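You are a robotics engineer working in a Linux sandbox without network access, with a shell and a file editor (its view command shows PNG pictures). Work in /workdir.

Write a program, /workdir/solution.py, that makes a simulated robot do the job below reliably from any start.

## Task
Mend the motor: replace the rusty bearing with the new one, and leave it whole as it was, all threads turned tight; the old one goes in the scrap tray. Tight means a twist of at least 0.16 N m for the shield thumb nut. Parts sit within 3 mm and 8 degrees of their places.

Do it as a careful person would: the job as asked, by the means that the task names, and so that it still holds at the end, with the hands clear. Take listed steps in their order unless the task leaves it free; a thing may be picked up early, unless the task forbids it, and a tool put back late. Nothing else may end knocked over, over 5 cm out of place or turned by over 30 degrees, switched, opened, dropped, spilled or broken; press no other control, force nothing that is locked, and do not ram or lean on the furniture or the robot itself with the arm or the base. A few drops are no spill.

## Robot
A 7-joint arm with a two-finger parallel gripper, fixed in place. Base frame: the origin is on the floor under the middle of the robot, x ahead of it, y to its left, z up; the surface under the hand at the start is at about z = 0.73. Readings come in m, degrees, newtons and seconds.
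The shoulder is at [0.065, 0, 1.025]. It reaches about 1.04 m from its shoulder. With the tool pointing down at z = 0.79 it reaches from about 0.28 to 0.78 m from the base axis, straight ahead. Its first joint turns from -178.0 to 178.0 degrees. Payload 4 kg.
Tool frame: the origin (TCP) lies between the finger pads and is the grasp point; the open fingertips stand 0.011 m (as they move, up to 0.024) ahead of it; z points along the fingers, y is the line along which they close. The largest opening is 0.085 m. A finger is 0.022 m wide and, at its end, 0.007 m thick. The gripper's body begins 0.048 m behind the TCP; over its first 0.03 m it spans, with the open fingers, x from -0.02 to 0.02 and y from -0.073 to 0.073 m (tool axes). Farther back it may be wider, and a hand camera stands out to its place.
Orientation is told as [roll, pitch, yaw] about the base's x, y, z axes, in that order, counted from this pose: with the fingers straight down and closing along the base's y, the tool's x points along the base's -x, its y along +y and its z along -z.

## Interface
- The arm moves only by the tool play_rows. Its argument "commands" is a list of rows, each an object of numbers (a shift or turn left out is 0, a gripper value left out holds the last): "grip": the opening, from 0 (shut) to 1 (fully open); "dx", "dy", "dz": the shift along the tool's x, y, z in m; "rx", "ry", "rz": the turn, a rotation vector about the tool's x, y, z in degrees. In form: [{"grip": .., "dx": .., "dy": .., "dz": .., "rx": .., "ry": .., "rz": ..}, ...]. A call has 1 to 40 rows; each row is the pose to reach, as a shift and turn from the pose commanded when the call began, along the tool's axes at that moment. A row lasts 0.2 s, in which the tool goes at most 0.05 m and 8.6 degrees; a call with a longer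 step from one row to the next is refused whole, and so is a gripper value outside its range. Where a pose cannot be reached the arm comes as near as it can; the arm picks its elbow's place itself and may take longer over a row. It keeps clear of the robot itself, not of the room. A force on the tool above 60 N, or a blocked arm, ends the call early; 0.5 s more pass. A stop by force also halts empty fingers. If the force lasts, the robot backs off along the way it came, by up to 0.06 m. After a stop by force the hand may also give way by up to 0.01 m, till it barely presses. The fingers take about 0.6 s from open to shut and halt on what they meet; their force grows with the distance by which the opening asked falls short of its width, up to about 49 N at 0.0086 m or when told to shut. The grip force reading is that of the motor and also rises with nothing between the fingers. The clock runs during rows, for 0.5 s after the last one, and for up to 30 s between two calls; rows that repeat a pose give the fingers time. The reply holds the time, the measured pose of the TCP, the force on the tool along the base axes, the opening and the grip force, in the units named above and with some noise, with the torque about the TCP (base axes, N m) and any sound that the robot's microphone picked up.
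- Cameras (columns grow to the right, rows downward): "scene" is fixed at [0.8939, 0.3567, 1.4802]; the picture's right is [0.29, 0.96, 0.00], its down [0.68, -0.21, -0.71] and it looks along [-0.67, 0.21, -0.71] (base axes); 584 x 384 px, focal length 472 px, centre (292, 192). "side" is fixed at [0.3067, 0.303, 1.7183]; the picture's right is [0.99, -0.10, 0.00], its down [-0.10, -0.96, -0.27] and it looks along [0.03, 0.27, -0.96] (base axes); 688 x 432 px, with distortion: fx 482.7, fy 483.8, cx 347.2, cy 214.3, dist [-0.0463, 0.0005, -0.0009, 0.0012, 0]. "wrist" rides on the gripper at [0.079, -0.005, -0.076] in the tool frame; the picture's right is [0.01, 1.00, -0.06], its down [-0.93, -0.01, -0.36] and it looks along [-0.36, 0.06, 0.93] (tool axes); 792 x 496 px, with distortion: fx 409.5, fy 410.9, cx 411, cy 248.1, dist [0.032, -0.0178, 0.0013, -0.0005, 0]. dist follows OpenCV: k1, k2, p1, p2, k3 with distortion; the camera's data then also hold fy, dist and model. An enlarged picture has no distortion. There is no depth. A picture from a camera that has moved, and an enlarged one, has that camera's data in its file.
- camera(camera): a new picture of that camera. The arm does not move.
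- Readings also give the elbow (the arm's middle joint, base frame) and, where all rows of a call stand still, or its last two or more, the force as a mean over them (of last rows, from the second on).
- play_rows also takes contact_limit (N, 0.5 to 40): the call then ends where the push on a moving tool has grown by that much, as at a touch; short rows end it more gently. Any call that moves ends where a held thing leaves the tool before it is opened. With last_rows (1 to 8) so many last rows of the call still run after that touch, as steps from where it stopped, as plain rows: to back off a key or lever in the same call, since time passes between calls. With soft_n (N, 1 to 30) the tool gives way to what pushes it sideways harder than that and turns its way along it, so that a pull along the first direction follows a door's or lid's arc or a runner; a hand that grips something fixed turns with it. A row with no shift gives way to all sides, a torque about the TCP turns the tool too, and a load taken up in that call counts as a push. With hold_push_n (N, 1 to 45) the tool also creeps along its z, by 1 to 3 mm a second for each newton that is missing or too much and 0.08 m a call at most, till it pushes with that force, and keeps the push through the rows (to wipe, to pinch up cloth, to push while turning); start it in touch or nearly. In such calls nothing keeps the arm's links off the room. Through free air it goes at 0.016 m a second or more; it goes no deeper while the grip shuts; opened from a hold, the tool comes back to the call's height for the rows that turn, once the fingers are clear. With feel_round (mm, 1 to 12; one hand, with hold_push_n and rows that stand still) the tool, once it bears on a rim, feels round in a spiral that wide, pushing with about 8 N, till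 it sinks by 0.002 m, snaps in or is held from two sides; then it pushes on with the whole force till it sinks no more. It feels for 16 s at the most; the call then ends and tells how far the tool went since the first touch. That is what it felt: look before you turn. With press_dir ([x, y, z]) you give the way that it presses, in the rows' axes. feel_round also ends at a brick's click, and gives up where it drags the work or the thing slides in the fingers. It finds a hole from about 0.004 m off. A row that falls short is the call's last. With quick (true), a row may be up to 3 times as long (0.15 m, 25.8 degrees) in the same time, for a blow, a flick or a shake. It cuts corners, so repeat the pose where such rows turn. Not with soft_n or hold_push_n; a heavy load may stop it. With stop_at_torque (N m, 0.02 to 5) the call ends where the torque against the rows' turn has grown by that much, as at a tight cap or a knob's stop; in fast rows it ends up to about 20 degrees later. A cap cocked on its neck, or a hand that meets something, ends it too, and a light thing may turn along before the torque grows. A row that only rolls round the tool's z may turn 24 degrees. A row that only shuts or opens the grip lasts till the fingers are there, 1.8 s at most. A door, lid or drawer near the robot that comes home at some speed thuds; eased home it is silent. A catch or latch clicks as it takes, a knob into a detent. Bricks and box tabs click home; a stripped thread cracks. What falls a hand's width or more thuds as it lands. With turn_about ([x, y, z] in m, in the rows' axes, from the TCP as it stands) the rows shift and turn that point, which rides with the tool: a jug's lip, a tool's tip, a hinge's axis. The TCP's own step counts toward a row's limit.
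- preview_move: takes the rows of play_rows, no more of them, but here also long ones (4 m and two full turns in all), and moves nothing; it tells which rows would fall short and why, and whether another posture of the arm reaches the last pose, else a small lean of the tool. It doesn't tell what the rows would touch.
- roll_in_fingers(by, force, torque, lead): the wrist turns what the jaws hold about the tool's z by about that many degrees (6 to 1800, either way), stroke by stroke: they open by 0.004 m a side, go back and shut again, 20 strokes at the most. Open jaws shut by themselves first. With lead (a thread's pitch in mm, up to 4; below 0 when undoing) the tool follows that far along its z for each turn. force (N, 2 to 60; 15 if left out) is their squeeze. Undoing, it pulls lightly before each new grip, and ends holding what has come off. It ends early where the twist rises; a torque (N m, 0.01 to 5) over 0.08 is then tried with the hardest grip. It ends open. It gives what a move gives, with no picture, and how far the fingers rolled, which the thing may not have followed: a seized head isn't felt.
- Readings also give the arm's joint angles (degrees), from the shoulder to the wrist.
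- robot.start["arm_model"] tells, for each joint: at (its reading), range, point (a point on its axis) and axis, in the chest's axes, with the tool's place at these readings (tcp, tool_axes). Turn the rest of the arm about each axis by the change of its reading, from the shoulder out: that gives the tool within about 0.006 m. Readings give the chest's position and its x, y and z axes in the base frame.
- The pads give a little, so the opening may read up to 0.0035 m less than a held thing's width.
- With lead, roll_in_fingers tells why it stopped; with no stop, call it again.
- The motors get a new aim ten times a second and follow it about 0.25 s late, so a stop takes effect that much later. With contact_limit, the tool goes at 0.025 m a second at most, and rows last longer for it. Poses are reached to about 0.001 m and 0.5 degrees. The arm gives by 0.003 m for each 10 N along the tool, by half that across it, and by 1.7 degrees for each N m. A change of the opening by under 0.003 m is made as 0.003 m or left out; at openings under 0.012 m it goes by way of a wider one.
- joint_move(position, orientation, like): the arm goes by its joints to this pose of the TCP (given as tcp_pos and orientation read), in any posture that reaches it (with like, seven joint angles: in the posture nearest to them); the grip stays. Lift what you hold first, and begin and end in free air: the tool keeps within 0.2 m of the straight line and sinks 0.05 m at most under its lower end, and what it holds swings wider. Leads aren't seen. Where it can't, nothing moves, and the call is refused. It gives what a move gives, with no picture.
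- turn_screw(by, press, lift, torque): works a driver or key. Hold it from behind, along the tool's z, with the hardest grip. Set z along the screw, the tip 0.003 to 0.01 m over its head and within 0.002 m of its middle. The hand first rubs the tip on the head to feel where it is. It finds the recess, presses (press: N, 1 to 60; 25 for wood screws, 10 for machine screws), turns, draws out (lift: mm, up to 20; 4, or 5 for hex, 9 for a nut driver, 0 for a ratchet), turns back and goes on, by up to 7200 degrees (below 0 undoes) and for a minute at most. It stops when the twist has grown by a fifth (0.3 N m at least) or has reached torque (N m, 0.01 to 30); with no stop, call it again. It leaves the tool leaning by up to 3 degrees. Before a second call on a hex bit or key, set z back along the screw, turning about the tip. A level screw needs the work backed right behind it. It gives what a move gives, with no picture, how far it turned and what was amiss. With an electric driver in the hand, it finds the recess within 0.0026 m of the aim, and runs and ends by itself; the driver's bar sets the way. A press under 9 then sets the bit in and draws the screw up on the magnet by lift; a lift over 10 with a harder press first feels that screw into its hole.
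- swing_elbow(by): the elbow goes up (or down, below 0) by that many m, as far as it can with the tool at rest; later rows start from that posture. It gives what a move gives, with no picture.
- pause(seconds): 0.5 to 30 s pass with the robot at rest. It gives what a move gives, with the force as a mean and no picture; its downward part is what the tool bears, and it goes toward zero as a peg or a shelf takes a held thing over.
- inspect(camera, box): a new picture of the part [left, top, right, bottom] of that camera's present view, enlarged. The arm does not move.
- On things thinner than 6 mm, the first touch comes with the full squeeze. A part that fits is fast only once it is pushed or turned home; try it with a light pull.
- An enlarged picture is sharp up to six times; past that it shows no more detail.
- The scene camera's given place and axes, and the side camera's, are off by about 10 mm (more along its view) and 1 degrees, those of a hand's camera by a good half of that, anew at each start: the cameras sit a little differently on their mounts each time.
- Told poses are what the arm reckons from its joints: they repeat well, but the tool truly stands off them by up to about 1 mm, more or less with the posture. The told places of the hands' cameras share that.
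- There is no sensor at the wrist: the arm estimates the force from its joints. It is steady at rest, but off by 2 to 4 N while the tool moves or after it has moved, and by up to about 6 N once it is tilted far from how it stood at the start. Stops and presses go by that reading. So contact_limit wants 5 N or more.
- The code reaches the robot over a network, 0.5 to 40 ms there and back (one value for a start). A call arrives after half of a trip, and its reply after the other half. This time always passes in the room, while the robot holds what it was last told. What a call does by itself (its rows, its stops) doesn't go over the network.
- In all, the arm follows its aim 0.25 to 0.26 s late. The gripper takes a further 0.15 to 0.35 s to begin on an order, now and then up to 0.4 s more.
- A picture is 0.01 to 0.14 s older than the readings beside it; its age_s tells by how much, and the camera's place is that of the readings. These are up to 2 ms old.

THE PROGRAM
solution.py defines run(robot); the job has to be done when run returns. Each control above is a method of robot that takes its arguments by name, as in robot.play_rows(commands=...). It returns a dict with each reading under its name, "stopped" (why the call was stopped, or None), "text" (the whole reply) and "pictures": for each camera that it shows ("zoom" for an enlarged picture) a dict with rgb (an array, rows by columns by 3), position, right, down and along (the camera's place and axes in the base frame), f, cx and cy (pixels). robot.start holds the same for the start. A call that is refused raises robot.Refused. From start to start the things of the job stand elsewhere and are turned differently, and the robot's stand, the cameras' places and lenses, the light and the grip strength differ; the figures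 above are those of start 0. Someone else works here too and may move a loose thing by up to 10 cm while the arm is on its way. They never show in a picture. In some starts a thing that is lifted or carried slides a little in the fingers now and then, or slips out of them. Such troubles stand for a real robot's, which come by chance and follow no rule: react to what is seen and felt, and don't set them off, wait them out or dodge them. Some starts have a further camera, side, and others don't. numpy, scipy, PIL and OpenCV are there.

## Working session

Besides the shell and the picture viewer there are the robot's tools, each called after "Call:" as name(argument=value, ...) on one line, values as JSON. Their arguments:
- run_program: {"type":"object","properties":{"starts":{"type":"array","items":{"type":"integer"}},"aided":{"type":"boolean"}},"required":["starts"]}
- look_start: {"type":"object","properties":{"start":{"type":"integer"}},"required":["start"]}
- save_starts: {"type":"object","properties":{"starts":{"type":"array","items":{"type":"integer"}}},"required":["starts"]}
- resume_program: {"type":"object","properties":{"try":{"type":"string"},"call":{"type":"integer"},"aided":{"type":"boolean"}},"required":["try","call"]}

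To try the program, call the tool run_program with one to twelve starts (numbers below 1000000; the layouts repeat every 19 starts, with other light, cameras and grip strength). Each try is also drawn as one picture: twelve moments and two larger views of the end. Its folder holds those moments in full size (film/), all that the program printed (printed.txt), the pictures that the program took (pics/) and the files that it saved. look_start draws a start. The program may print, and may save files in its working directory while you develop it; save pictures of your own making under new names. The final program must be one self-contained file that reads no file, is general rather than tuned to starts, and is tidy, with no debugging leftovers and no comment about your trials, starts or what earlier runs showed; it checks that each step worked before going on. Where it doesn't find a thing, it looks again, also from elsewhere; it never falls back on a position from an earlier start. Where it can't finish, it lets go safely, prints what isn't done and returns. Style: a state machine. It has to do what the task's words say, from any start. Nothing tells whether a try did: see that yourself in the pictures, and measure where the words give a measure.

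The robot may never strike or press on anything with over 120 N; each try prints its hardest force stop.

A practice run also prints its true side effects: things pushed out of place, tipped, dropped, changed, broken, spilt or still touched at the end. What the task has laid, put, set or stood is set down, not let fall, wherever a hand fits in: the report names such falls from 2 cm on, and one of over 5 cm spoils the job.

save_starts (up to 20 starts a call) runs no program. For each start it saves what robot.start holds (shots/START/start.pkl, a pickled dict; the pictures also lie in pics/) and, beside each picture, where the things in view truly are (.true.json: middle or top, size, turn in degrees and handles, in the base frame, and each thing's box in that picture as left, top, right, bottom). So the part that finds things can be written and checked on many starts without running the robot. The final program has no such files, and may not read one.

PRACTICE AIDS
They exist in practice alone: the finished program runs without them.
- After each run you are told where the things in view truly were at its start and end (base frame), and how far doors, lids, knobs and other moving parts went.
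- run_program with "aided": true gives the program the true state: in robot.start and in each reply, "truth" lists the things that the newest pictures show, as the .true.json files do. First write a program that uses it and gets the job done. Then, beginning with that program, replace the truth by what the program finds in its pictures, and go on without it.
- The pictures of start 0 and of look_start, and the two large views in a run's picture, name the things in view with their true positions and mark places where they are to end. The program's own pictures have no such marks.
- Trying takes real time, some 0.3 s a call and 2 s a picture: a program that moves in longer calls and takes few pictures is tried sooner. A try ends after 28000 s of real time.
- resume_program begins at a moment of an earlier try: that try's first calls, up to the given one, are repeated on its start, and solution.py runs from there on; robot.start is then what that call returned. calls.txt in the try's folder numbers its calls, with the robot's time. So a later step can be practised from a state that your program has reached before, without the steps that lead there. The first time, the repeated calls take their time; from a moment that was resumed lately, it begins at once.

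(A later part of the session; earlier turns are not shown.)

```bash
cd /workdir && cat src/b_arm.py && cat src/z_debug.py
```

```text
# ---------------------------------------------------------------- the arm

SHOULDER = np.array([0.06, 0.0, 1.025])
WRIST_REACH, HAND_LENGTH = 0.728, 0.31
ZERO_ORIENTATION = np.diag([-1.0, 1.0, -1.0])
FULL_OPENING = 0.085
TOUCH = 7.0  # N
LEEWAY = 0.014  # how far from the expected height a touch may come


class Setback(Exception):
    """A step did not work out."""


def azimuth(point):
    return math.degrees(math.atan2(point[1] - SHOULDER[1], point[0] - SHOULDER[0]))


def fingertip(width):
    """How far the fingertips stand ahead of the TCP at this opening."""
    return math.sqrt(0.055 ** 2 - (width / 2 - 0.0072) ** 2) - 0.031


def in_reach(at, direction=-UP):
    return np.linalg.norm(at - HAND_LENGTH * direction - SHOULDER, axis=-1) < WRIST_REACH


def heading_of(axes):
    return math.degrees(math.atan2(axes[1, 0], axes[0, 0]))


def fingers_down(heading, pitch=0.0):
    """Tool axes with the camera standing out toward the heading; a pitch swings the fingers that way."""
    return spin(heading) @ np.diag([1.0, -1.0, -1.0]) @ turn([0, math.radians(pitch), 0])


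def hand_axes(at, heading, pitch=0.0, standoff=0.0):
    """Tool axes that point down at a place, leaning outward as far as the arm's reach demands."""
    hinge = spin(azimuth(at)) @ [0, -1, 0]
    for lean in np.radians(range(60)):
        axes = turn(hinge * lean) @ fingers_down(heading, pitch)
        if in_reach(at - standoff * axes[:, 2], axes[:, 2]):
            return axes
    raise Setback("the place is out of reach")


class Arm:
    """The robot's moves in base axes. It keeps the pose last commanded, from which rows count."""

    def __init__(self, robot):
        self.robot = robot
        self.camera_error, self.snapped = np.zeros(6), False
        self.read(robot.start)
        self.lose_aim()

    def read(self, reply):
        self.at = np.array(reply["tcp_pos"])
        orientation = Rotation.from_euler("xyz", reply["orientation"], degrees=True)
        self.axes = orientation.as_matrix() @ ZERO_ORIENTATION
        self.force = np.array(reply["contact_force"])
        self.width, self.squeeze = reply["gripper_width"], reply["grip_force"]
        self.snapped |= "snap" in str(reply.get("heard"))
        self.joints = reply["joint angles"]
        return reply["stopped"] or ""

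    def lose_aim(self):
        """Lets the measured pose stand in for the commanded one till the next glide."""
        self.aim, self.aim_axes, self.aim_known = self.at, self.axes, False

    def play(self, steps, **options):
        """Plays steps of (position, axes, opening or None); True if a touch ended them."""
        rows = []
        for at, axes, width in steps:
            rotation = Rotation.from_matrix(self.aim_axes.T @ axes).as_rotvec(degrees=True)
            values = np.r_[(at - self.aim) @ self.aim_axes, rotation].round(6)
            rows.append(dict(zip(("dx", "dy", "dz", "rx", "ry", "rz"), values.tolist())))
            if width is not None:
                rows[-1]["grip"] = float(min(width / FULL_OPENING, 1))
        reply = self.robot.play_rows(commands=rows, **options)
        stopped = self.read(reply)
        if "as much as was asked" in stopped:
            way = at - self.aim
            self.aim = self.aim + way * ((self.at - self.aim) @ way) / (way @ way)
            self.aim_known = False
            return True
        if stopped or "out of reach" in reply["text"]:
            self.lose_aim()
            raise Setback(stopped or "the move left the arm's reach")
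        self.aim, self.aim_axes = at, axes
        return False

    def glide(self, at, axes, **options):
        """A straight move through free air, rolling the way that the last joint allows."""
        start, ends = self.aim, (self.aim_axes, axes)
        first, last = map(heading_of, ends)
        wound = self.joints[6] + wrap(first - azimuth(start) - self.joints[6])
        roll = wrap(last - azimuth(at)) - wound + wrap(azimuth(at) - azimuth(start))
        lean, final_lean = (Rotation.from_matrix(a @ fingers_down(heading_of(a)).T).as_rotvec() for a in ends)
        tipping = math.degrees(np.linalg.norm(final_lean - lean))
        count = math.ceil(max(np.linalg.norm(at - start) / 0.035, (abs(roll) + tipping) / 8, 1))
        steps = [(start + f * (at - start),
                  turn(lean + f * (final_lean - lean)) @ fingers_down(first + f * roll), None)
                 for f in np.arange(1, count + 1) / count]
        size = math.ceil(count / math.ceil(max(abs(roll) / 100 + tipping / 50, count / 40)))
        for begin in range(0, count, size):
            if self.play(steps[begin:begin + size], **options):
                self.lose_aim()
                raise Setback("the hand met something")
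            self.settle()

    def settle(self):
        """Raises an elbow that has swung aside, and makes the commanded pose exactly known."""
        if abs(self.joints[2]) > 30:
            self.read(self.robot.swing_elbow(by=0.3))
            self.aim_known = False
        if not self.aim_known:
            angles = Rotation.from_matrix(self.aim_axes @ ZERO_ORIENTATION).as_euler("xyz", degrees=True)
            with suppress(self.robot.Refused):
                self.read(self.robot.joint_move(position=self.aim.tolist(),
                                                orientation=angles.tolist(), like=self.joints))
                self.aim_known = True

    def shift(self, by, step=0.03, **options):
        count = int(np.clip(math.ceil(np.linalg.norm(by) / step), 1, 40))
        return self.play([(self.aim + by * i / count, self.aim_axes, None)
                          for i in range(1, count + 1)], **options)

    def twirl(self, steps):
        """Plays steps of (rise, clockwise turn in degrees, opening or None) about the vertical."""
        self.play([(self.aim + rise * UP, spin(-degrees) @ self.aim_axes, width)
                   for rise, degrees, width in steps])

    def feel(self, by, step=0.005):
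        """A straight move that ends at a touch; True if it touched."""
        return self.shift(by, step, contact_limit=TOUCH)

    def touch_down(self, z):
        """Sinks till it touches, expecting that with the TCP at z; tells how much higher it did."""
        drop = self.aim[2] - z - 6 * MM
        if drop > 6 * MM:
            self.feel(-drop * UP)
        if not self.feel((z - LEEWAY - self.aim[2]) * UP, 2 * MM):
            return -math.inf
        return self.at[2] - z

    def rise(self, z):
        """Goes straight up to z, leaning only where the reach has come to its end."""
        level = z
        while level > self.aim[2] and not in_reach(at_height(self.aim, level), self.aim_axes[:, 2]):
            level -= 5 * MM
        if level > self.aim[2] + MM:
            self.shift((level - self.aim[2]) * UP)
        if z > self.aim[2] + MM:
            top = at_height(self.aim, z)
            self.glide(top, hand_axes(top, heading_of(self.aim_axes)))

    def get_clear(self, z):
        """Rises to z after a mishap, by way of another posture where this one does not allow it."""
        try:
            self.rise(z)
        except Setback:
            self.aim = at_height(self.at, z + 0.05)
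            self.aim_axes = hand_axes(self.aim, heading_of(self.axes))
            self.settle()
            self.lose_aim()

    def relax(self):
        """Takes back what the arm is pushing or pulling with."""
        with suppress(Setback):
            self.shift(self.at - self.aim, 0.01)

    def press(self, newtons):
        """Presses down that hard, or till something snaps home; tells how far it sank."""
        idle, start = self.force, self.at[2]
        for _ in range(45):
            load = self.force - idle
            if load[2] > newtons or self.snapped:
                break
            with suppress(Setback):
                self.shift(np.r_[0.1 * MM * load[:2], -3.5 * MM], 2 * MM)
        self.relax()
        return start - self.at[2]

    def grip(self, width):
        self.play([(self.aim, self.aim_axes, width)])

    def view(self):
        """The wrist camera's picture, once the arm has come to rest."""
        self.read(self.robot.pause(seconds=0.5))
        return View(self.robot.camera(camera="wrist")["pictures"]["wrist"], self.camera_error)

    def close_up(self, view, edges, pose):
        """An enlarged picture of the part of the wrist camera's view that holds the outline."""
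        pixels = view.project(pose.point(edges[:, :3]))
        low, high = pixels.min(0), pixels.max(0)
        extent = view.size * np.clip(((high - low + 40) / view.size).max(), 0.25, 1)
        if extent[0] > 0.75 * view.size[0]:
            return view
        corner = np.clip((low + high - extent) / 2, 0, view.size - extent)
        box = np.r_[corner, corner + extent].astype(int).tolist()
        return View(self.robot.inspect(camera="wrist", box=box)["pictures"]["zoom"], self.camera_error)


# ======== development hooks (not part of the final file)
import pickle, time, traceback
_L = open("log.txt", "w"); _REC = []; _T0 = time.time(); _S = {"n": 0, "t": 0, "truth": None, "pics": 0}
def log(*a):
    print(f"{_S['n']:4d} {_S['t']:6.1f} p{_S['pics']:<3d}", *a, file=_L, flush=True)
def f1(v, k=1000): return ",".join(f"{x*k:.1f}" for x in np.ravel(v))
def fp(p): return None if p is None else f"({f1(p.at)}|{p.yaw:.1f}|{p.size:.4f}|{f1(p.tilt,57.3)})"
class _Rob:
    def __init__(s, r): s.r = r; s.start = r.start; s.Refused = r.Refused; _S["truth"] = r.start.get("truth"); _REC.append(("start", {}, _strip(r.start)))
    def __getattr__(s, name):
        def call(**k):
            try: rep = getattr(s.r, name)(**k)
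            except s.Refused as e: _REC.append((name, k, str(e))); log("REFUSED", name, e); raise
            _S["n"] += 1; _S["t"] = rep.get("t", _S["t"]); _S["truth"] = rep.get("truth") or _S["truth"]
            _S["pics"] += len(rep.get("pictures") or ())
            _REC.append((name, k, _strip(rep)))
            if name not in ("camera", "inspect"):
                log("    .", name[:5], len(k.get("commands", ())), f1(rep["tcp_pos"]), "o", f1(rep["orientation"], 1), "F", f1(rep["contact_force"], 1), "w", f1(rep["gripper_width"]), rep["grip_force"], "j3 %.0f" % rep["joint angles"][2], (rep["stopped"] or "")[:45], rep.get("heard", ""), rep.get("fingers rolled", ""))
            return rep
        return call
def _strip(rep):
    return {**rep, "pictures": {n: {k: v for k, v in p.items() if k != "rgb"} for n, p in (rep.get("pictures") or {}).items()}}
_NAMES = {"cap": "shaft cap", "fan": "motor fan", "shield": "motor end shield", "first nut": "shield thumb nut", "second nut": "shield thumb nut"}
def _tr(name): return [(f1(t.get("centre", t.get("top"))), t["yaw"], t.get("tilt")) for t in _S["truth"] or () if t["name"] == _NAMES.get(name, name)]
def _hook(name, after):
    plain = getattr(Repair, name)
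    def f(self, *a, **k):
        if name.upper() in State.__members__: log("STATE", name, self.part.name if self.part else "", int(time.time() - _T0))
        try: out = plain(self, *a, **k)
        except Setback as e: log("SETBACK", name, e); raise
        except Exception: log("CRASH", name, traceback.format_exc()[-900:]); raise
        text = after(self, out, *a)
        if text is not None: log(" ", name, text)
        if STOP(self, name): raise KeyboardInterrupt
        return out
    setattr(Repair, name, f)
def _tl(ax): return f1(Rotation.from_matrix(ax @ np.diag([1., -1, -1])).as_rotvec(degrees=True), 1)
_AFTER = dict(
    find_motor=lambda s, o: fp(s.motor),
    calibrate=lambda s, o: f"{fp(s.motor)} err {f1(s.arm.camera_error)} twist {s.fan.twist:.1f} true {[(t['centre'], t['yaw'], t['size'][0] / .16, t['foot_top_z']) for t in _S['truth'] or () if t['name'] == 'fan motor']}",
    survey=lambda s, o: f"tray {fp(s.tray)} new {fp(s.new.pose)} spots {[f1(((p.spot - s.motor.at) @ s.motor.axes())[:2]) for p in s.stack[1:] if p.spot is not None]}",
    locate_motor=lambda s, o, *a: f"{fp(s.motor)} {_tr('fan motor')}",
    locate_tray=lambda s, o: f"{fp(s.tray)} {_tr('motor scrap')}",
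    locate=lambda s, o, p, *a: f"{fp(p.pose)} {_tr(p.name)}",
    spot_fallen=lambda s, o, *a: f"{fp(o)} {_tr(s.part.name)}",
    examine=lambda s, o, p: None if o else f"rejected {fp(p.pose)} {_tr(p.name)}",
    measure_hold=lambda s, o: f"foot {f1(s.hold.foot)} {'SLID' if o else ''} true {s.hold.true} {_tr(s.part.name)}",
    feel_for=lambda s, o, p: f"{o * 1000:.2f}")
for _n in {*_AFTER, *(n.lower() for n in State.__members__ if n != "END")}: _hook(_n, _AFTER.get(_n, lambda *a: None))
def run(robot):
    global JOB
    try:
        JOB = Repair(_Rob(robot)); JOB.run()
    except KeyboardInterrupt: print("stopped by hook")
    except Exception: print(traceback.format_exc()[-900:])
    finally:
        pickle.dump(_REC, open("rec.pkl", "wb")); print("sim", _S["t"], "real", int(time.time() - _T0), "calls", _S["n"], "pics", _S["pics"])
```

```bash
cd /workdir && sed -n 1,470p src/c_job.py
```

```text
# ---------------------------------------------------------------- the job

BENCH_Z = 0.74  # rough height of the work; the true one is measured
BOARD = 0.0115  # thickness of the board that the work stands on
TRAY_RADIUS, TRAY_RIM, TRAY_FLOOR = 0.065, 0.021, 0.004
TRAY_WALLS = repeated(chain((48, -38.5, 0), (48, 38.5, 0), (-48, 38.5, 0), gap=8), 2)[:, :3]  # mm
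STROKE, PITCH = 120, 1 * MM  # a wider stroke would swing the knuckles into the shaft
TIGHTENING = 0.3  # N m; much more would turn the whole motor
PRESSING, NUDGING = 50.0, 10.0  # N
CELL = 4 * MM  # of the map of the bench
TRIES, MOST_STEPS = 6, 200
TURNS = np.array(sorted(range(-180, 180, 10), key=abs))
WIDE = (SHIELD, FAN)  # in the hand, these hide the motor from the camera


class Place(Enum):
    MOTOR = auto()
    HAND = auto()
    BENCH = auto()
    TRAY = auto()


class State(Enum):
    FIND_MOTOR = auto()
    CALIBRATE = auto()
    SURVEY = auto()
    CHOOSE = auto()
    TAKE_OFF = auto()
    PARK = auto()
    DISCARD = auto()
    FETCH = auto()
    TURN_UP = auto()
    MOUNT = auto()
    SECURE = auto()
    INSPECT = auto()
    ALIGN_FAN = auto()
    RECOVER = auto()
    GIVE_UP = auto()
    END = auto()


@dataclass(eq=False)
class Part:
    name: str
    shape: Shape
    x: float = 0.0            # where its seat lies along the motor's x, mm
    warm: bool = False        # in colour
    place: Place = Place.MOTOR
    secured: bool = True      # known to sit home and fast
    astray: bool = False      # it fell, and has not been set down since
    twist: float = 0.0        # its heading on the motor, degrees
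    pose: Pose = None         # where it was last known to be
    spot: np.ndarray = None   # where it waits on the bench

    def colour_fits(self, view, pose):
        """The two ranges overlap, since the light may have any cast."""
        low, high = (0.07, 1) if self.warm else (-1, 0.14)
        return self.shape in WIDE or low < warmth(view, pose) < high


@dataclass
class Hold:
    """How a part sits in the hand, in tool axes, and how the camera saw it when it was gripped."""
    foot: np.ndarray
    axes: np.ndarray
    seen: tuple = None
    true: bool = True  # it has not slid far enough to want a new grip


class Repair:
    """Each state is the method of its name, and returns the next state."""

    def __init__(self, robot):
        self.robot, self.arm = robot, Arm(robot)
        self.old = Part("rusty bearing", BEARING, warm=True)
        self.new = Part("new bearing", BEARING, place=Place.BENCH, secured=False)
        self.shield, self.fan, self.cap = Part("shield", SHIELD), Part("fan", FAN), Part("cap", CAP)
        self.nuts = [Part("first nut", NUT, -STUD_X, warm=True), Part("second nut", NUT, STUD_X, warm=True)]
        self.stack = [self.new, self.shield, *self.nuts, self.fan, self.cap]
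        self.part = self.hold = self.motor = self.tray = self.cells = self.room = None
        self.setbacks = Counter()

    def run(self):
        state, steps = State.FIND_MOTOR, 0
        while state is not State.END:
            steps += 1
            if steps > MOST_STEPS:
                state = State.GIVE_UP
            try:
                state = getattr(self, state.name.lower())()
            except (Setback, self.robot.Refused, ValueError, LookupError) as trouble:
                print(f"{state.name}, {self.part.name if self.part else 'motor'}: {trouble}")
                self.setbacks[state, self.part] += 1
                if state is State.GIVE_UP:
                    return
                state = State.RECOVER if self.setbacks[state, self.part] < TRIES else State.GIVE_UP

    # ------------------------------------------------------------ states

    def find_motor(self):
        """Looks down on one likely place after another till the wrist camera sees the fan."""
        self.arm.grip(FULL_OPENING)
        self.arm.rise(BENCH_Z + 0.29)
        roll = math.copysign(110, self.arm.joints[6])
        for place in self.likely_places():
            axes = hand_axes(place, azimuth(place) + roll, standoff=0.22)
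            self.arm.glide(place - 0.22 * axes[:, 2], axes)
            fan = recognise(self.arm.view(), FAN, Pose(place), 0.22,
                            sizes=np.geomspace(0.8, 1.25, 9), size=0.05)
            if fan:
                self.motor = Pose(at_height(fan.at, BENCH_Z), fan.yaw, fan.size)
                return State.CALIBRATE
        raise Setback("it is not to be seen")

    def calibrate(self):
        """Solves the motor's pose and size and the camera's mount from views and one touch."""
        arm, motor, views = self.arm, self.motor, []
        crown = joined(self.seated(FAN), self.seated(CAP))
        side = math.copysign(1, wrap(heading_of(arm.axes) - azimuth(motor.at)))
        for height, roll, aside in ((0.26, 110, 0.08), (0.21, 110, -0.06), (0.21, 20, 0),
                                    (0.26, -70, 0.08), (0.22, -70, -0.07), (0.195, -70, 0)):
            heading = azimuth(motor.at) + side * roll
            at = at_height(motor.at, BENCH_Z + height) + spin(heading) @ [0, aside, 0]
            arm.glide(at, hand_axes(at, heading))
            view = arm.view()
            fan = recognise(view, FAN, replace(motor, at=motor.point([0, 0, FAN.seat])), 0.04,
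                            sizes=np.geomspace(0.8, 1.25, 9), size=0.05)
            if not fan:
                raise Setback("it went out of sight")
            views.append((arm.close_up(view, joined(crown, PLATE), motor), fan))
        motor = triangulate(views, motor)
        views = [view for view, _ in views]
        motor = fit(views, crown, motor, 3 * MM, z=0.01, yaw=5, size=0.05, mount=True)
        yaws = azimuth(motor.at) + np.arange(-105, 75, 0.5)
        yaw = max(yaws, key=lambda a: sum(v.support(PLATE, replace(motor, yaw=a)) for v in views))
        self.fan.twist = wrap(motor.yaw - yaw, FAN.period)
        edges = joined(moved(crown, yaw=self.fan.twist), PLATE)
        self.motor = fit(views, edges, replace(motor, yaw=yaw), 2 * MM,
                         z=0.01, yaw=2, size=0.02, mount=True)
        arm.grip(CAP.straddle * self.mm)
        self.hover(self.motor.at, BENCH_Z + 0.19 - self.floor)
        if not arm.feel(-0.075 * UP, 2 * MM):
            raise Setback("the cap is not where it was seen")
        top = arm.at[2] - fingertip(arm.width)
        arm.rise(BENCH_Z + 0.19)
        error = top - self.motor.point([0, 0, MOTOR_HEIGHT])[2]
        for view in views:
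            view.correct(view.error + np.r_[error * UP @ views[-1].told_axes, 0, 0, 0])
        summit = fit(views, moved(edges, [0, 0, -MOTOR_HEIGHT]),
                     replace(self.motor, at=at_height(self.motor.at, top)), 2 * MM,
                     yaw=2, size=0.02, mount=True)
        self.motor = replace(summit, at=summit.point([0, 0, -MOTOR_HEIGHT]))
        if min(view.support(edges, self.motor) for view in views) < 0.4:
            raise Setback("its pictures do not agree")
        arm.camera_error = views[0].error
        return State.CHOOSE

    def survey(self):
        """Sees where the loose things stand now, and finds bare bench for the parts still to come off."""
        arm, bare = self.arm, False
        arm.grip(FULL_OPENING)
        for x in (-200, 265):
            middle = self.motor.point([x, 0, 0])
            self.hover(middle, 0.26)
            view = arm.view()
            colours, valid, self.cells = view.from_above(self.motor.at, 0.5, CELL)
            shares = tint(cv2.GaussianBlur(colours, (0, 0), 0.7))
            usual = np.median(shares[valid & (abs(apart(self.cells, self.motor.at) - 0.15) < 0.04)], axis=0)
            bare = bare | valid & (np.linalg.norm(shares - usual, axis=-1) < 0.03)
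            self.tray = find_tray(view, middle + TRAY_RIM * UP) or self.tray
            for part in (p for p in self.stack if p.place is Place.BENCH):
                place, radius = (part.pose.at, 0.12) if part.pose else (middle, 0.25)
                if apart(place, middle) < 0.25:
                    part.pose = self.spot_on_bench(view, part, place, radius) or part.pose
        if self.room is None:
            bare |= apart(self.cells, self.motor.at) < MOTOR_RADIUS * self.mm
            labels, _ = ndimage.label(ndimage.median_filter(bare, 3))
            bare = labels == labels[len(bare) // 2, len(bare) // 2]
            self.room = CELL * (ndimage.distance_transform_edt(bare) - ndimage.distance_transform_edt(~bare))
        if not self.tray:
            self.locate_tray()
        if not self.new.pose and not self.locate(self.new):
            raise Setback("the new bearing is not to be seen")
        waiting = [p for p in (self.fan, self.shield, self.cap, *self.nuts) if p.place is Place.MOTOR]
        for part in waiting:
            part.spot = None
        for part in waiting:
            part.spot = self.free_spot(part)
        return State.TAKE_OFF

    def choose(self):
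        """Strips the motor from the top till the old bearing is scrapped, then builds it up."""
        self.part = next((p for p in (*self.stack, self.old) if p.astray), None)
        if self.part and self.fan.place is not Place.MOTOR:
            return State.FETCH
        if self.old.place is not Place.TRAY:
            self.part = next((p for p in reversed(self.stack) if p.place is Place.MOTOR), self.old)
            if self.part is not self.old:
                return State.SURVEY
            return State.TAKE_OFF if self.part.place is Place.MOTOR else State.FETCH
        self.part = next((p for p in self.stack if not p.secured), None)
        if not self.part:
            return State.INSPECT
        if self.part.place is not Place.MOTOR:
            return State.FETCH
        return State.TAKE_OFF if self.setbacks[State.SECURE, self.part] == 2 else State.SECURE

    def take_off(self):
        part, shape = self.part, self.part.shape
        self.arm.grip(self.opening(shape))
        self.locate_motor()
        part.pose = self.seat(part)
        if not part.secured:
            self.feel_for(part)
            self.arm.shift(5 * MM * UP)
            self.arm.grip(self.opening(shape))
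        part.secured = False
        if shape is NUT:
            self.unscrew(part)
        else:
            leaning_out = (azimuth(self.motor.at), 25)  # so the shoulder has strength left to pull
            self.grasp(part, *(leaning_out if shape is CAP else (self.motor.yaw, 0)))
            self.measure_hold()
            free = self.motor.point([0, 0, SHAFT_TOP + 1])[2] + self.hold.foot[2]
            if not self.slide(free):
                raise Setback("it does not come off")
        part.place = Place.HAND
        self.arm.rise(self.clear_height())
        self.check_grip()
        return self.onward(State.PARK)

    def park(self):
        part = self.part
        if part.spot is None:
            part.spot = self.free_spot(part)
        pose = Pose(part.spot, self.motor.yaw + part.twist, self.motor.size)
        headings = self.motor.yaw + 70 * max(self.setbacks[State.PARK, part] - 1, 0) + TURNS
        ways = {heading: self.hand_for(pose, heading) for heading in headings}
        if not self.set_down(pose, self.roomiest(part, ways)):
            self.room = np.minimum(self.room, apart(self.cells, part.spot) - 0.03)
            part.spot = None
            raise Setback("it does not come to stand")
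        self.arm.rise(self.floor + 0.1)
        if not self.spot_on_bench(self.arm.view(), part, part.pose.at, 0.02):
            raise Setback("it does not stand where it was put")
        return State.CHOOSE

    def discard(self):
        self.locate_tray()
        bearing = azimuth(self.tray.at)
        if not self.set_down(Pose(at_height(self.tray.at, self.floor + TRAY_FLOOR), 0, self.motor.size),
                             bearing + wrap(self.tray.yaw + 90 - bearing, 180)):
            raise Setback("it does not come to lie in the tray")
        if not self.is_scrapped():
            raise Setback("it does not show in the tray")
        return State.CHOOSE

    def fetch(self):
        part = self.part
        self.arm.grip(self.opening(part.shape))
        if part is self.old and self.is_scrapped():
            return State.CHOOSE
        if part.shape in WIDE and not part.astray:
            self.locate_motor()
        if not self.locate(part):
            if self.fan.place is not Place.MOTOR:
                raise Setback("it is not to be seen")
            part.astray, self.part = True, self.fan  # the blades may hide or cover it
            return State.SURVEY
        self.grasp(part, *self.best_grip(part))
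        part.astray |= not part.pose.upright()
        if not part.astray:
            self.measure_hold()
        if not self.hold.true:
            raise Setback("it is not where it was seen")
        part.place = Place.HAND
        self.arm.rise(self.clear_height())
        self.check_grip()
        return self.onward(State.PARK if part.astray else State.MOUNT)

    def turn_up(self):
        """Sets a fallen part down with the hand tipped far over, which gives it a quarter turn."""
        arm, part = self.arm, self.part
        costs = {heading: self.spot_costs(part, fingers_down(heading, 60))
                 + self.spot_costs(part, fingers_down(heading, -10)) for heading in range(0, 360, 30)}
        heading = min(costs, key=lambda h: costs[h].min())
        spot, axes = self.cheapest(costs[heading]), fingers_down(heading, 60)
        at = spot + 0.012 * UP - 0.02 * axes[:, 2]
        self.travel(at + 0.04 * UP, axes)
        if abs(arm.touch_down(at[2])) > LEEWAY:
            raise Setback("it does not come to stand")
        part.pose, part.place, self.hold = Pose(spot, 0, self.motor.size), Place.BENCH, None
        arm.grip(self.opening(part.shape))
        arm.rise(self.clear_height())
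        return State.CHOOSE

    def mount(self):
        """Lowers the part over its shaft or stud, trying round about where it catches."""
        arm, part, shape = self.arm, self.part, self.part.shape
        if shape not in WIDE:
            self.locate_motor()
        seat = self.seat(part)
        pin = STUD_TOP if shape is NUT else SHAFT_TOP
        slack = 1.8 * MM if shape is BEARING else 3 * MM
        heading = self.motor.yaw + (STROKE / 2 if shape is NUT else 0)
        goal = replace(seat, at=self.motor.point([part.x, 0, shape.perch]))
        at = self.bring_over(goal, heading, (pin - shape.perch) * self.mm + 0.015)
        if not self.hold.true:
            raise Setback("it has slid in the fingers")
        arm.snapped = False
        for offset in self.offsets():
            if offset.any():
                arm.shift(2 * MM * UP)
                arm.shift(at_height(at + offset, arm.aim[2]) - arm.aim)
            high = arm.touch_down(at[2])
            self.check_grip()
            if high < slack:
                break
        if high >= slack or high < -5 * MM and shape is not BEARING:
            raise Setback("it does not go on")
        if shape is BEARING:
            self.slide(at[2] + (shape.seat - shape.perch) * self.mm + MM)
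        arm.grip(self.opening(shape))
        part.place, part.pose, part.spot, self.hold = Place.MOTOR, goal, None, None
        return State.SECURE

    def secure(self):
        """Screws or presses the part home, and proves that by the height of its top."""
        part, shape = self.part, self.part.shape
        if shape is NUT:
            self.screw_on(part)
            self.tighten(part)
        high = self.feel_for(part)
        if shape in (BEARING, CAP):
            high -= self.arm.press(PRESSING)
        elif shape in WIDE and high > MM:
            high -= self.arm.press(NUDGING)
        self.arm.rise(self.clear_height())
        if not -1.5 * MM < high < (0.6 * MM if shape is CAP and not self.arm.snapped else 1.5 * MM):
            raise Setback("it does not sit home")
        part.secured = True
        return State.CHOOSE

    def inspect(self):
        self.arm.grip(FULL_OPENING)
        if not self.is_scrapped():
            raise Setback("the rusty bearing does not show in the tray")
        self.locate_motor()
        if abs(self.fan_drift()) > 4:
            return State.ALIGN_FAN
        self.hover(self.motor.at, 0.25)
        print("The motor is mended.")
        return State.END

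    def align_fan(self):
        """Turns the fan, which spins freely on its shaft, back to the heading that it had."""
        self.part = fan = self.fan
        fan.pose = replace(self.seat(fan), yaw=fan.pose.yaw)
        self.arm.grip(self.opening(FAN))
        self.grasp(fan, self.motor.yaw, 0)
        self.arm.twirl([(0, self.fan_drift() * f, None) for f in np.linspace(0.1, 1, 10)])
        self.hold = None
        self.arm.grip(self.opening(FAN))
        self.arm.rise(self.clear_height())
        return State.INSPECT

    def recover(self):
        """Gets the hand clear. A part still held is set down; a lost one is looked for."""
        if not self.arm.camera_error.any():
            return State.FIND_MOTOR
        arm, part = self.arm, self.part or self.old
        arm.relax()
        if part.place is Place.HAND and self.hold and self.is_gripped():
            arm.get_clear(self.clear_height())
            return self.onward(State.PARK)
        self.hold = None
        arm.grip(self.opening(part.shape))
        arm.get_clear(self.clear_height())
        if part.place is Place.HAND:
            self.lose(part)
            if part.shape in (BEARING, CAP) and apart(arm.at, self.motor.at) < 0.01:
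                part.place, part.astray = Place.MOTOR, False  # the shaft may have caught it
        elif part.place is Place.MOTOR and not part.secured:
            with suppress(Setback):
                self.locate_motor()
        return State.CHOOSE

    def give_up(self):
        """Tells what is left to do, sets down what the hand holds and gets clear."""
        undone = [f"the {p.name} is not in place" for p in self.stack if not p.secured]
        if self.old.place is not Place.TRAY:
            undone.append("the rusty bearing is not in the tray")
        print("Not done:", "; ".join(undone) or "the last check")
        self.recover()
        if self.hold:
            self.hover(self.free_spot(self.part))
            self.arm.touch_down(self.floor + self.hold.foot[2])
            self.arm.grip(self.opening(self.part.shape))
            self.arm.rise(self.clear_height())
        return State.END

    def onward(self, usual):
        """The state that deals with the part in the hand."""
        if not self.part.pose.upright():
            return State.TURN_UP
        return State.DISCARD if self.part is self.old else usual

    # ------------------------------------------------------------ the model of the bench

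    @property
    def mm(self):
        """A millimetre of the shapes, in m."""
        return MM * self.motor.size

    @property
    def floor(self):
        return self.motor.at[2]

    @staticmethod
    def seated(shape, twist=0.0):
        return moved(joined(shape.face, shape.detail), [0, 0, shape.seat], twist)

    def seat(self, part):
        return Pose(self.motor.point([part.x, 0, part.shape.seat]),
                    self.motor.yaw + part.twist, self.motor.size)

    def fan_drift(self):
        """How far the fan has spun since it was mounted; the motor's heading is read from its blades."""
        return wrap(self.seat(self.fan).yaw - self.fan.pose.yaw, FAN.period)

    def opening(self, shape):
        return shape.waist * self.mm + 0.012

    def lose(self, part):
        """Notes that a part has fallen somewhere under the hand."""
        part.place, part.astray, part.spot = Place.BENCH, True, None
        part.pose = Pose(at_height(self.arm.at, self.floor), part.pose.yaw, self.motor.size)

    def motor_shape(self):
        """How the motor looks from above with the parts that are on it now."""
        top = self.seated(CAP) if self.cap.place is Place.MOTOR else SHAFT
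        for part in (self.fan, self.shield):
            if part.place is Place.MOTOR:
                return replace(part.shape, face=moved(part.shape.face, [0, 0, part.shape.seat], part.twist),
                               detail=joined(PLATE, top, moved(part.shape.detail, [0, 0, part.shape.seat])))
        return replace(SHIELD, face=HOUSING, detail=joined(PLATE, top, STUDS))

    def obstacles(self, but):
        """Everything on the bench, or due to stand there, but one part: (foot, radius, height).

        For a part that has fallen among them, motor and tray are given more exactly.
        """
        exact = but.astray and but.place is Place.BENCH
        pillars = [(x, y, 40, 5) for x in (-52, 52) for y in (-34, 34)]
        if exact and self.fan.place is not Place.MOTOR:
            pillars += [(0, 0, 47, 61), (0, 0, 6, SHAFT_TOP)]
            pillars += [(0, 0, 21, 76)] * (self.shield.place is Place.MOTOR)
            pillars += [(nut.x, 0, 11, 77 if nut.place is Place.MOTOR else 68) for nut in self.nuts]
        else:
            pillars += [(0, 0, FAN.radius, MOTOR_HEIGHT)]
        things = [(self.motor.point([x, y, 0]), r * self.mm, h * self.mm) for x, y, r, h in pillars]
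        if self.tray and exact:
            things += [(at, 4 * MM, TRAY_RIM) for at in self.tray.point(TRAY_WALLS)]
        elif self.tray:
            things.append((self.tray.at, TRAY_RADIUS, TRAY_RIM))
        for part in (*self.stack, self.old):
            at = part.pose.at if part.place in (Place.BENCH, Place.TRAY) and part.pose else part.spot
            if part is not but and at is not None:
```

```bash
cd /workdir && sed -n 471,930p src/c_job.py
```

```text
                things.append((at, part.shape.radius * self.mm, part.shape.height * self.mm))
        return things

    def hand_room(self, part, at, axes):
        """The least gap between other things and the hand at this pose, opened for the part."""
        half, lowest = self.opening(part.shape) / 2, min(at[..., 2].min() - 0.024 - self.floor, 0.01)
        things = [thing for thing in self.obstacles(part) if thing[2] > lowest]
        pieces = [(0, half + 0.005, 0.01, 0.012), (0, half + 0.02, -0.024, 0.016),
                  (0, 0.055, -0.053, 0.02), (0.079, 0.025, -0.073, 0.025),
                  (0, 0, -0.12, 0.04), (0, 0, -0.2, 0.05), (0, 0, -0.3, 0.06)]
        balls = [(at + axes @ [x, side, z], girth) for x, y, z, girth in pieces for side in {-y, y}]
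        return np.min([np.maximum(apart(ball, foot) - radius, ball[..., 2] - self.floor - height) - girth
                       for ball, girth in balls for foot, radius, height in things], axis=0)

    def room_at(self, points):
        """How far the points lie inside the bare part of the bench."""
        index = np.clip(np.round((points - self.cells[0, 0]) / CELL), 0, len(self.room) - 1).astype(int)
        return self.room[index[..., 1], index[..., 0]]

    def spot_costs(self, part, axes):
        """How ill each cell suits for setting the part down with the hand in these axes."""
        radius, along = part.shape.radius * self.mm, axes[:, 2]
        at = self.cells + part.shape.tips * self.mm * UP - 0.023 * along
        gaps = [apart(self.cells, foot) - r - radius for foot, r, _ in self.obstacles(part)]
        gaps += [self.room - max(radius / 2, 0.02), self.room_at(at - 0.1 * along) + 0.05,
                 self.hand_room(part, at, axes)]
        carrying = 1 if part.shape in WIDE or part.astray else 4  # a small part that falls may roll far
        cost = (carrying * apart(self.cells, self.motor.at) + 0.5 * apart(self.cells, SHOULDER)
                - 50 * np.minimum(np.min(gaps, axis=0), 0.018))
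        wrist = (at - HAND_LENGTH * along - SHOULDER)[..., :2]
        span = np.linalg.norm(wrist, axis=-1)
        handy = (span > 0.33 + 0.1 * math.hypot(*along[:2])) & (abs(wrist @ along[:2]) < 0.35 * span)
        return np.where(handy & in_reach(self.cells + 0.14 * UP, along), cost, np.inf)

    def cheapest(self, costs):
        return self.cells[np.unravel_index(costs.argmin(), costs.shape)]

    def free_spot(self, part):
        """The bare place nearest to motor and robot that has room for the part and the hand."""
        return self.cheapest(self.spot_costs(part, fingers_down(self.motor.yaw)))

    def roomiest(self, part, ways):
        """The first key of ways whose hand pose has enough room, or else the most."""
        def merit(way):
            at, axes = ways[way]
            if abs(wrap(heading_of(axes) - azimuth(at))) > 165:
                return -math.inf
            room = min(self.hand_room(part, at, axes), 0.015)
            for side in (-1, 1):
                finger = at + axes @ [0, side * (self.opening(part.shape) / 2 + 0.005), 0.023]
                if finger[2] < self.floor - 3 * MM:
                    room = min(room, -self.room_at(finger) - 0.012)
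            return room - 0.05 * abs(axes[2, 1]) - 0.006 * list(ways).index(way) / len(ways)

        return max(ways, key=merit)

    def grip_pose(self, part, heading, pitch):
        """The hand's pose for gripping a part, whichever way up it lies."""
        shape, axis = part.shape, part.pose.axes()[:, 2]
        lean = math.hypot(*axis[:2])
        if part.pose.upright():
            tips = part.pose.point([0, 0, shape.tips + 9 * lean])
        else:
            drop = abs(axis[2]) * shape.height / 2 + lean * shape.radius - shape.tips
            middle = part.pose.point([0, 0, shape.height / 2])
            tips = middle + at_height(axis * shape.height / 3, -drop) * self.mm
        axes = hand_axes(tips + 0.07 * UP, heading, pitch)
        return tips - axes[:, 2] * fingertip(shape.waist * self.mm) + 0.011 * abs(axes[2, 0]) * UP, axes

    def best_grip(self, part):
        """The heading and pitch at which a part on the bench is gripped best."""
        shape, axis = part.shape, part.pose.axes()[:, 2]
        if math.hypot(*axis[:2]) * shape.radius > 7:
            headings = math.degrees(math.atan2(axis[1], axis[0])) + np.array([0, -16, 16, 180])
        elif shape.period:
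            turned = wrap(part.pose.yaw - part.twist - self.motor.yaw, shape.period)
            headings = self.motor.yaw + turned + TURNS
        else:
            headings = self.motor.yaw + 70 * max(self.setbacks[State.FETCH, part] - 1, 0) + TURNS
        pitches = (0,) if axis[2] > 0.3 else (-20, -10, 0)
        return self.roomiest(part, {(heading, pitch): self.grip_pose(part, heading, pitch)
                                    for heading in headings for pitch in pitches})

    # ------------------------------------------------------------ looking

    def likely_places(self):
        """Where the fixed cameras show a fan or are aimed, then places all round the robot."""
        level = BENCH_Z + FAN.seat * MM
        views = [View(self.robot.camera(camera=name)["pictures"][name])
                 for name in ("side", "scene") if name in self.robot.start["pictures"]]
        aims = [Pose(view.onto_level(view.at + view.axes[:, 2], level)) for view in views]
        fans = [recognise(view, FAN, aim, 0.4, sizes=(0.94, 1, 1.06), size=0.05)
                for view, aim in zip(views, aims)]
        places = [at_height(pose.at, level) for pose in fans + aims if pose]
        places += [at_height(SHOULDER, level) + spin(azimuth(self.arm.at) + side) @ [0.5, 0, 0]
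                   for side in (0, 30, -30, 60, -60)]
        return [place for place in places if 0.3 < apart(place, SHOULDER) < 0.75]

    def lookouts(self, last):
        """Places to look for a thing: where it was last, round that, then round the motor."""
        places = [] if last is None else [at_height(last.at, self.floor)]
        places += [places[0] + spin(a) @ [0.09, 0, 0] for a in range(0, 360, 90) if last]
        places += [self.motor.point([x, y, 0]) for x, y in
                   ((330, -90), (330, 90), (0, 110), (-260, 90), (-260, -90), (0, -110))]
        for index, place in enumerate(places):
            if 0.3 < apart(place, SHOULDER) < 0.88:
                self.hover(place, 0.28 if index else 0.22)
                yield self.arm.view(), place

    def locate_motor(self):
        shape = self.motor_shape()
        edges = joined(shape.face, shape.detail)
        for heading in (0, 0, 60, -60):
            self.hover(self.motor.at, turned=heading)
            view = self.arm.view()
            pose = recognise(view, shape, self.motor, 0.12)
            if pose:
                pose = fit([self.arm.close_up(view, edges, pose)], edges, pose, 1.5 * MM, yaw=3)
                shifted, self.motor = apart(pose.at, self.motor.at), pose
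                if shifted < 0.01:
                    return
        raise Setback("the motor is not to be seen")

    def locate_tray(self):
        for view, place in self.lookouts(self.tray):
            tray = find_tray(view, place + TRAY_RIM * UP)
            if tray:
                self.tray = tray
                return view
        raise Setback("the tray is not to be seen")

    def is_scrapped(self):
        """Looks whether the old bearing lies in the tray, and notes it."""
        view = self.locate_tray()
        guess = Pose(at_height(self.tray.at, self.floor + TRAY_FLOOR), 0, self.motor.size)
        pose = recognise(view, BEARING, guess, 0.045, z=0.01)
        if pose:
            self.old.place, self.old.pose, self.old.astray = Place.TRAY, pose, False
        return bool(pose)

    def taken(self, view, part):
        """The circles of the bench that other things fill, as the camera sees them."""
        tops = [(p.pose.point([0, 0, p.shape.height / 2]), p.shape.radius) for p in (*self.stack, self.old)
                if p is not part and p.pose and p.place in (Place.BENCH, Place.TRAY) and not p.astray]
        tops += [(self.motor.point([x, 0, z]), r) for x, z, r in
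                 ((0, 10, 50), (0, 60, 45), (0, 120, 20), (STUD_X, 70, 16), (-STUD_X, 70, 16))]
        return [(view.onto_level(top, self.floor + 0.01), r * self.mm) for top, r in tops]

    def spot_on_bench(self, view, part, place, radius, mistaken=()):
        """The pose of a part that stands upright within radius of the place, or None."""
        guess = Pose(at_height(place, self.floor), part.pose.yaw if part.pose else 0, self.motor.size)
        return recognise(view, part.shape, guess, radius, [*self.taken(view, part), *mistaken],
                         z=0.005, tilt=0.1 * part.astray)

    def sightings(self, view, part, place, mistaken):
        """Tries in turn whether a part stands on the bench, lies on the motor or has fallen over."""
        shape, motor = part.shape, self.motor
        yield self.spot_on_bench(view, part, place, 0.16, mistaken)
        on_top = replace(motor, at=motor.point([0, 0, NUT.seat]))
        if shape.barrels:
            alike = [self.seat(nut) for nut in self.nuts if nut.place is Place.MOTOR or shape is CAP]
            alike = [(pose.at, 0.015) for pose in (motor, *alike)]
            if part.astray and self.fan.place is not Place.MOTOR:
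                yield recognise(view, shape, on_top, 0.07, mistaken + alike, z=0.01)
            yield self.spot_fallen(view, part, place, mistaken)
        else:
            if part.astray:
                yield recognise_askew(view, shape, on_top, 0.07, mistaken)
            yield recognise_askew(view, shape, replace(motor, at=place), 0.16, mistaken)

    def spot_fallen(self, view, part, place, mistaken):
        """Enlarges the small lumps round a place; the pose of the one most like the part, or None."""
        taken = [*self.taken(view, part), *mistaken]
        lumps = find_lumps(view, place + 0.01 * UP, 0.16, taken)
        guesses = [Pose(at - 0.01 * UP, 0, self.motor.size) for at in lumps if self.room_at(at) > -0.07]
        guesses = [guess for guess in guesses if part.colour_fits(view, guess)][:3]
        matches = [attitude(self.arm.close_up(view, CAP.face, guess), part.shape, guess) for guess in guesses]
        matches = [(support, pose) for support, pose in matches
                   if not covered(pose.point([0, 0, part.shape.height / 2]), taken)]
        return max([(0.42, None), *matches], key=itemgetter(0))[1]

    def locate(self, part):
        """Looks for a loose part; True once the hand stands close above it."""
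        last, mistaken = part.pose, []
        for view, place in self.lookouts(last):
            poses = self.sightings(view, part, place, mistaken)
            pose = next((pose for pose in poses if pose and part.colour_fits(view, pose)), None)
            if pose:
                part.pose = pose
                part.pose = self.examine(part) or last
                if part.pose is not last:
                    return True
                mistaken.append((pose.at, 0.012))
        return False

    def examine(self, part):
        """Goes close above a part and measures its pose; None if it proves not to be there."""
        arm, shape = self.arm, part.shape
        edges, yaw = joined(shape.face, shape.detail), 3 * bool(shape.period)
        guess, (heading, pitch) = part.pose, self.best_grip(part)
        if shape.barrels:
            foot = guess.point([0, 0, shape.height / 2]) - shape.height / 2 * self.mm * UP
            guess = replace(guess, at=foot, tilt=(0, 0))
        if self.hand_room(part, *self.grip_pose(part, heading, pitch)) < -0.012:
            return None
        near = guess.point([0, 0, shape.height]) + 0.055 * UP
        while self.hand_room(part, near, hand_axes(near, heading)) < 3 * MM:
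            near = near + 0.01 * UP
        self.hover(at_height(near, self.floor), turned=heading - self.motor.yaw)
        arm.glide(near, hand_axes(near, heading), contact_limit=2 * TOUCH)
        view = arm.view()
        pose = recognise(view, shape, guess, 0.02, z=0.01, tilt=0.1 * part.astray)
        view = arm.close_up(view, edges, pose or guess)
        if shape.barrels:
            support, fallen = attitude(view, shape, pose or guess)
            if support < 0.5 or not part.colour_fits(view, fallen):
                return None
            if not fallen.upright():
                return fit([view], outline_from(view, shape, fallen), fallen, MM, z=0.01, tilt=0.05)
        if not pose or not part.colour_fits(view, pose):
            return None
        pose = fit([view], edges, pose, MM, z=0.01, yaw=yaw, tilt=0.1 * part.astray)
        matches, height = [(view.support(edges, pose) - 0.1, pose)], shape.height * self.mm
        for level in (self.floor, self.floor - BOARD):
            foot = view.onto_level(pose.point([0, 0, shape.height]), level + height) - height * UP
            standing = fit([view], edges, Pose(foot, pose.yaw, pose.size), MM, yaw=yaw)
            matches.append((view.support(edges, standing), standing))
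        return max(matches, key=itemgetter(0))[1]

    def held_pose(self):
        axes = self.arm.axes @ self.hold.axes
        tilt = np.cross(UP, axes[:, 2])
        level = turn(-tilt) @ axes
        return Pose(self.arm.at + self.arm.axes @ self.hold.foot,
                    math.degrees(math.atan2(level[1, 0], level[0, 0])), self.motor.size, tuple(tilt[:2]))

    def measure_hold(self):
        """Compares the held part with how it looked before, and follows any slide in the fingers."""
        arm, hold, shape = self.arm, self.hold, self.part.shape
        edges = joined(shape.face, shape.detail)
        pose = self.held_pose()
        view = arm.close_up(arm.view(), edges, pose)
        pose = fit([view], edges, pose, 2.5 * MM, xy=0.003, z=0.003, yaw=3 * bool(shape.period), tilt=0.1)
        seen = ((pose.at - arm.at) @ arm.axes, arm.axes.T @ pose.axes())
        if view.support(edges, pose) < 0.5:
            hold.true = False
            return False
        if not hold.seen:
            hold.seen, hold.true = seen, abs(seen[0][0] - hold.foot[0]) < 2.5 * MM
        shift, tipped = seen[0] - hold.seen[0], seen[1] @ hold.seen[1].T
        slide = max(np.linalg.norm(shift), 0.04 * Rotation.from_matrix(tipped).magnitude())
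        if slide > MM:
            self.hold = Hold(hold.foot + shift, tipped @ hold.axes, seen, hold.true and slide < 4 * MM)
        return slide > MM

    # ------------------------------------------------------------ handling

    def clear_height(self):
        """The TCP's height at which fingers and load pass over the motor."""
        hanging = max(0.024, self.hold.foot[2] if self.hold else 0)
        return self.floor + MOTOR_HEIGHT * self.mm + 0.025 + hanging

    def travel(self, at, axes):
        """Goes to a pose over everything that stands on the bench."""
        arm, clear = self.arm, self.clear_height()
        if apart(arm.aim, at) > 0.02:
            arm.rise(clear)
            if at[2] < clear - MM:
                over = at_height(at, clear)
                arm.glide(over, axes if in_reach(over, axes[:, 2]) else hand_axes(over, heading_of(axes)))
        arm.glide(at, axes)

    def hover(self, place, height=0.0, turned=0.0):
        """Points the hand at a place on the bench from at least that height."""
        height = max(height, self.clear_height() - self.floor)
        axes = hand_axes(place, self.motor.yaw + turned, standoff=1.05 * height)
        self.travel(place + axes[:, 2] * height / axes[2, 2], axes)

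    def grasp(self, part, heading, pitch):
        arm, (at, axes) = self.arm, self.grip_pose(part, heading, pitch)
        if abs(wrap(heading - heading_of(arm.axes))) > 25:
            arm.rise(self.clear_height())
            self.travel(at + 0.05 * UP, axes)
        arm.glide(at_height(at, arm.aim[2]), axes)
        if arm.feel(at - arm.aim) and arm.at[2] > at[2] + (7 if part.astray else 2) * MM:
            raise Setback("the fingers met something on their way down")
        arm.grip(0)
        foot, held = (part.pose.at - arm.at) @ arm.axes, axes.T @ part.pose.axes()
        squared = turn(np.cross(held[:, 2], held[:, 2] * [1, 0, 1]))  # by the pads, as they close
        self.hold = Hold(foot * [1, 0, 1], squared @ held)
        self.check_grip()

    def is_gripped(self):
        return self.arm.squeeze > 5 and -4 * MM < self.arm.width - self.part.shape.waist * self.mm < 3 * MM

    def check_grip(self):
        if not self.is_gripped():
            raise Setback("it is not in the fingers")

    def hand_for(self, pose, heading):
        """The tool's pose that puts the held part at the pose, with this heading if the part's is free."""
        axes = pose.axes() @ self.hold.axes.T
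        if self.part.astray or not self.part.shape.period:
            axes = spin(heading - heading_of(axes)) @ axes
        top = pose.at - axes @ self.hold.foot + 0.03 * UP
        if not in_reach(top, axes[:, 2]):
            axes = hand_axes(top, heading_of(axes))
        return pose.at - axes @ self.hold.foot, axes

    def bring_over(self, pose, heading, gap):
        """Carries the held part to gap above the pose; gives the TCP's place for the pose itself."""
        for _ in range(3):
            at, axes = self.hand_for(pose, heading)
            self.travel(at + gap * UP, axes)
            self.check_grip()
            if not self.measure_hold():
                break
        return at

    def set_down(self, pose, heading):
        """Lowers the held part till it stands, and lets go; False if it meets something else."""
        high = self.arm.touch_down(self.bring_over(pose, heading, 0.06)[2])
        self.check_grip()
        if abs(high) > LEEWAY:
            return False
        self.part.pose, self.part.place, self.part.astray, self.hold = pose, Place.BENCH, False, None
        self.arm.grip(self.opening(self.part.shape))
        return True

    def slide(self, z):
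        """Works the gripped part along the shaft till the TCP is at z; False if it sticks.

        A bearing is twisted to and fro on the way, which takes most of the friction away.
        """
        arm, stalls = self.arm, 0
        way = math.copysign(1, z - arm.at[2])
        while way * (z - arm.at[2]) > 0 and stalls < 5:
            before = arm.at[2]
            lead = way * (8 + 3 * stalls) * MM + before - arm.aim[2]
            if self.part.shape is BEARING:
                swings = (20, 40, 20, 0, -20, -40, -20, 0)
                arm.twirl([(lead * i / len(swings), swing, None) for i, swing in enumerate(swings, 1)])
            else:
                arm.shift(lead * UP, 5 * MM)
            self.check_grip()
            stalls = stalls + 1 if way * (arm.at[2] - before) < MM else 0
        if abs(arm.at[2] - arm.aim[2]) > 2 * MM:
            arm.relax()
        return stalls < 5

    def feel_for(self, part):
        """Sets the fingertips on a mounted part; tells how far its top is above where it belongs."""
        arm, shape, seat = self.arm, part.shape, self.seat(part)
        width = shape.straddle * self.mm
        at = seat.point([0, 0, shape.height]) + fingertip(width) * UP
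        above = max(arm.aim[2] + (shape.height - shape.tips) * self.mm, at[2]) + 0.008
        arm.rise(above)
        arm.grip(width)
        self.travel(at_height(at, above), hand_axes(at, self.motor.yaw))
        high = arm.touch_down(at[2])
        if high < -3 * MM:
            self.lose(part)
            raise Setback("it is not on the motor")
        part.pose = replace(seat, at=seat.at + high * UP)
        return high

    @staticmethod
    def offsets():
        yield np.zeros(3)
        for radius, count in ((0.8 * MM, 6), (1.7 * MM, 10)):
            for index in range(count):
                yield spin(360 * index / count) @ [radius, 0, 0]

    # ------------------------------------------------------------ the nuts

    def strokes(self, count, way, firm=False):
        """Turns the nut between the open fingers: way is 1 for on, -1 for off.

        Unless it is firm, the grip is so light that it slips once the nut is tight.
        """
        opened = NUT.waist * self.mm + 8 * MM
        squeeze = 0 if firm else NUT.waist * self.mm - 3 * MM
        parts = np.linspace(0, 1, 6)
        there = [(-way * PITCH * STROKE / 360 * f, way * STROKE * f) for f in parts]
        stroke = [(*step, squeeze) for step in there] + [(*step, opened) for step in there[::-1]]
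        for done in range(0, count, 3):
            self.arm.twirl(stroke * min(3, count - done))

    def reach_for_nut(self, nut, tips, heading):
        arm = self.arm
        at = self.motor.point([nut.x, 0, tips]) + fingertip(NUT.waist * self.mm) * UP
        arm.rise(at[2] + 0.025)
        arm.grip(self.opening(NUT))
        self.travel(at + 0.025 * UP, hand_axes(at, heading))
        if arm.feel(at - arm.aim):
            raise Setback("the fingers met something on their way down")

    def unscrew(self, nut):
        arm = self.arm
        self.reach_for_nut(nut, 71, self.motor.yaw - STROKE / 2)
        for count in (18, 2, 2, 6, 12):
            self.strokes(2, -1, firm=True)
            self.strokes(count, -1)
            arm.grip(0)
            arm.twirl([(PITCH * f / 3, -STROKE * f, None) for f in np.linspace(0.2, 1, 5)])
            self.check_grip()
            start = arm.at[2]
            arm.shift(3 * MM * UP, MM)
            if arm.at[2] - start > 1.8 * MM:
                self.hold = Hold((3.2 * self.mm + fingertip(arm.width)) * UP, arm.aim_axes.T)
                self.measure_hold()
                return arm.shift(0.012 * UP, 4 * MM)
            arm.shift(-(3 * MM + PITCH / 3) * UP)
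            arm.grip(self.opening(NUT))
            arm.twirl([(0, STROKE * f, None) for f in np.linspace(0.2, 1, 5)])
        raise Setback("it does not come off")

    def screw_on(self, nut):
        """Runs the nut down till it stands about a turn above its seat."""
        for _ in range(4):
            turns = self.feel_for(nut) / PITCH
            if turns < 2.2:
                return
            self.reach_for_nut(nut, 71, self.motor.yaw + STROKE / 2)
            self.strokes(int((turns - 1.2) * 360 / STROKE), 1)
        raise Setback("it does not run down its thread")

    def tighten(self, nut):
        """Turns the nut on till the wrist has felt the tightening torque twice at the same place."""
        felt = False
        for force in [20] * 8 + [35] * 4:
            self.reach_for_nut(nut, 69, self.motor.yaw + STROKE / 2)
            reply = self.robot.roll_in_fingers(by=STROKE - 10, force=force, torque=TIGHTENING,
                                               lead=PITCH / MM)
            felt_before, felt = felt, "torque asked" in self.arm.read(reply)
            self.arm.lose_aim()
            if felt_before and felt and abs(reply["fingers rolled"]) < 30:
                return
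        raise Setback("it does not come tight")


def run(robot):
    Repair(robot).run()
```

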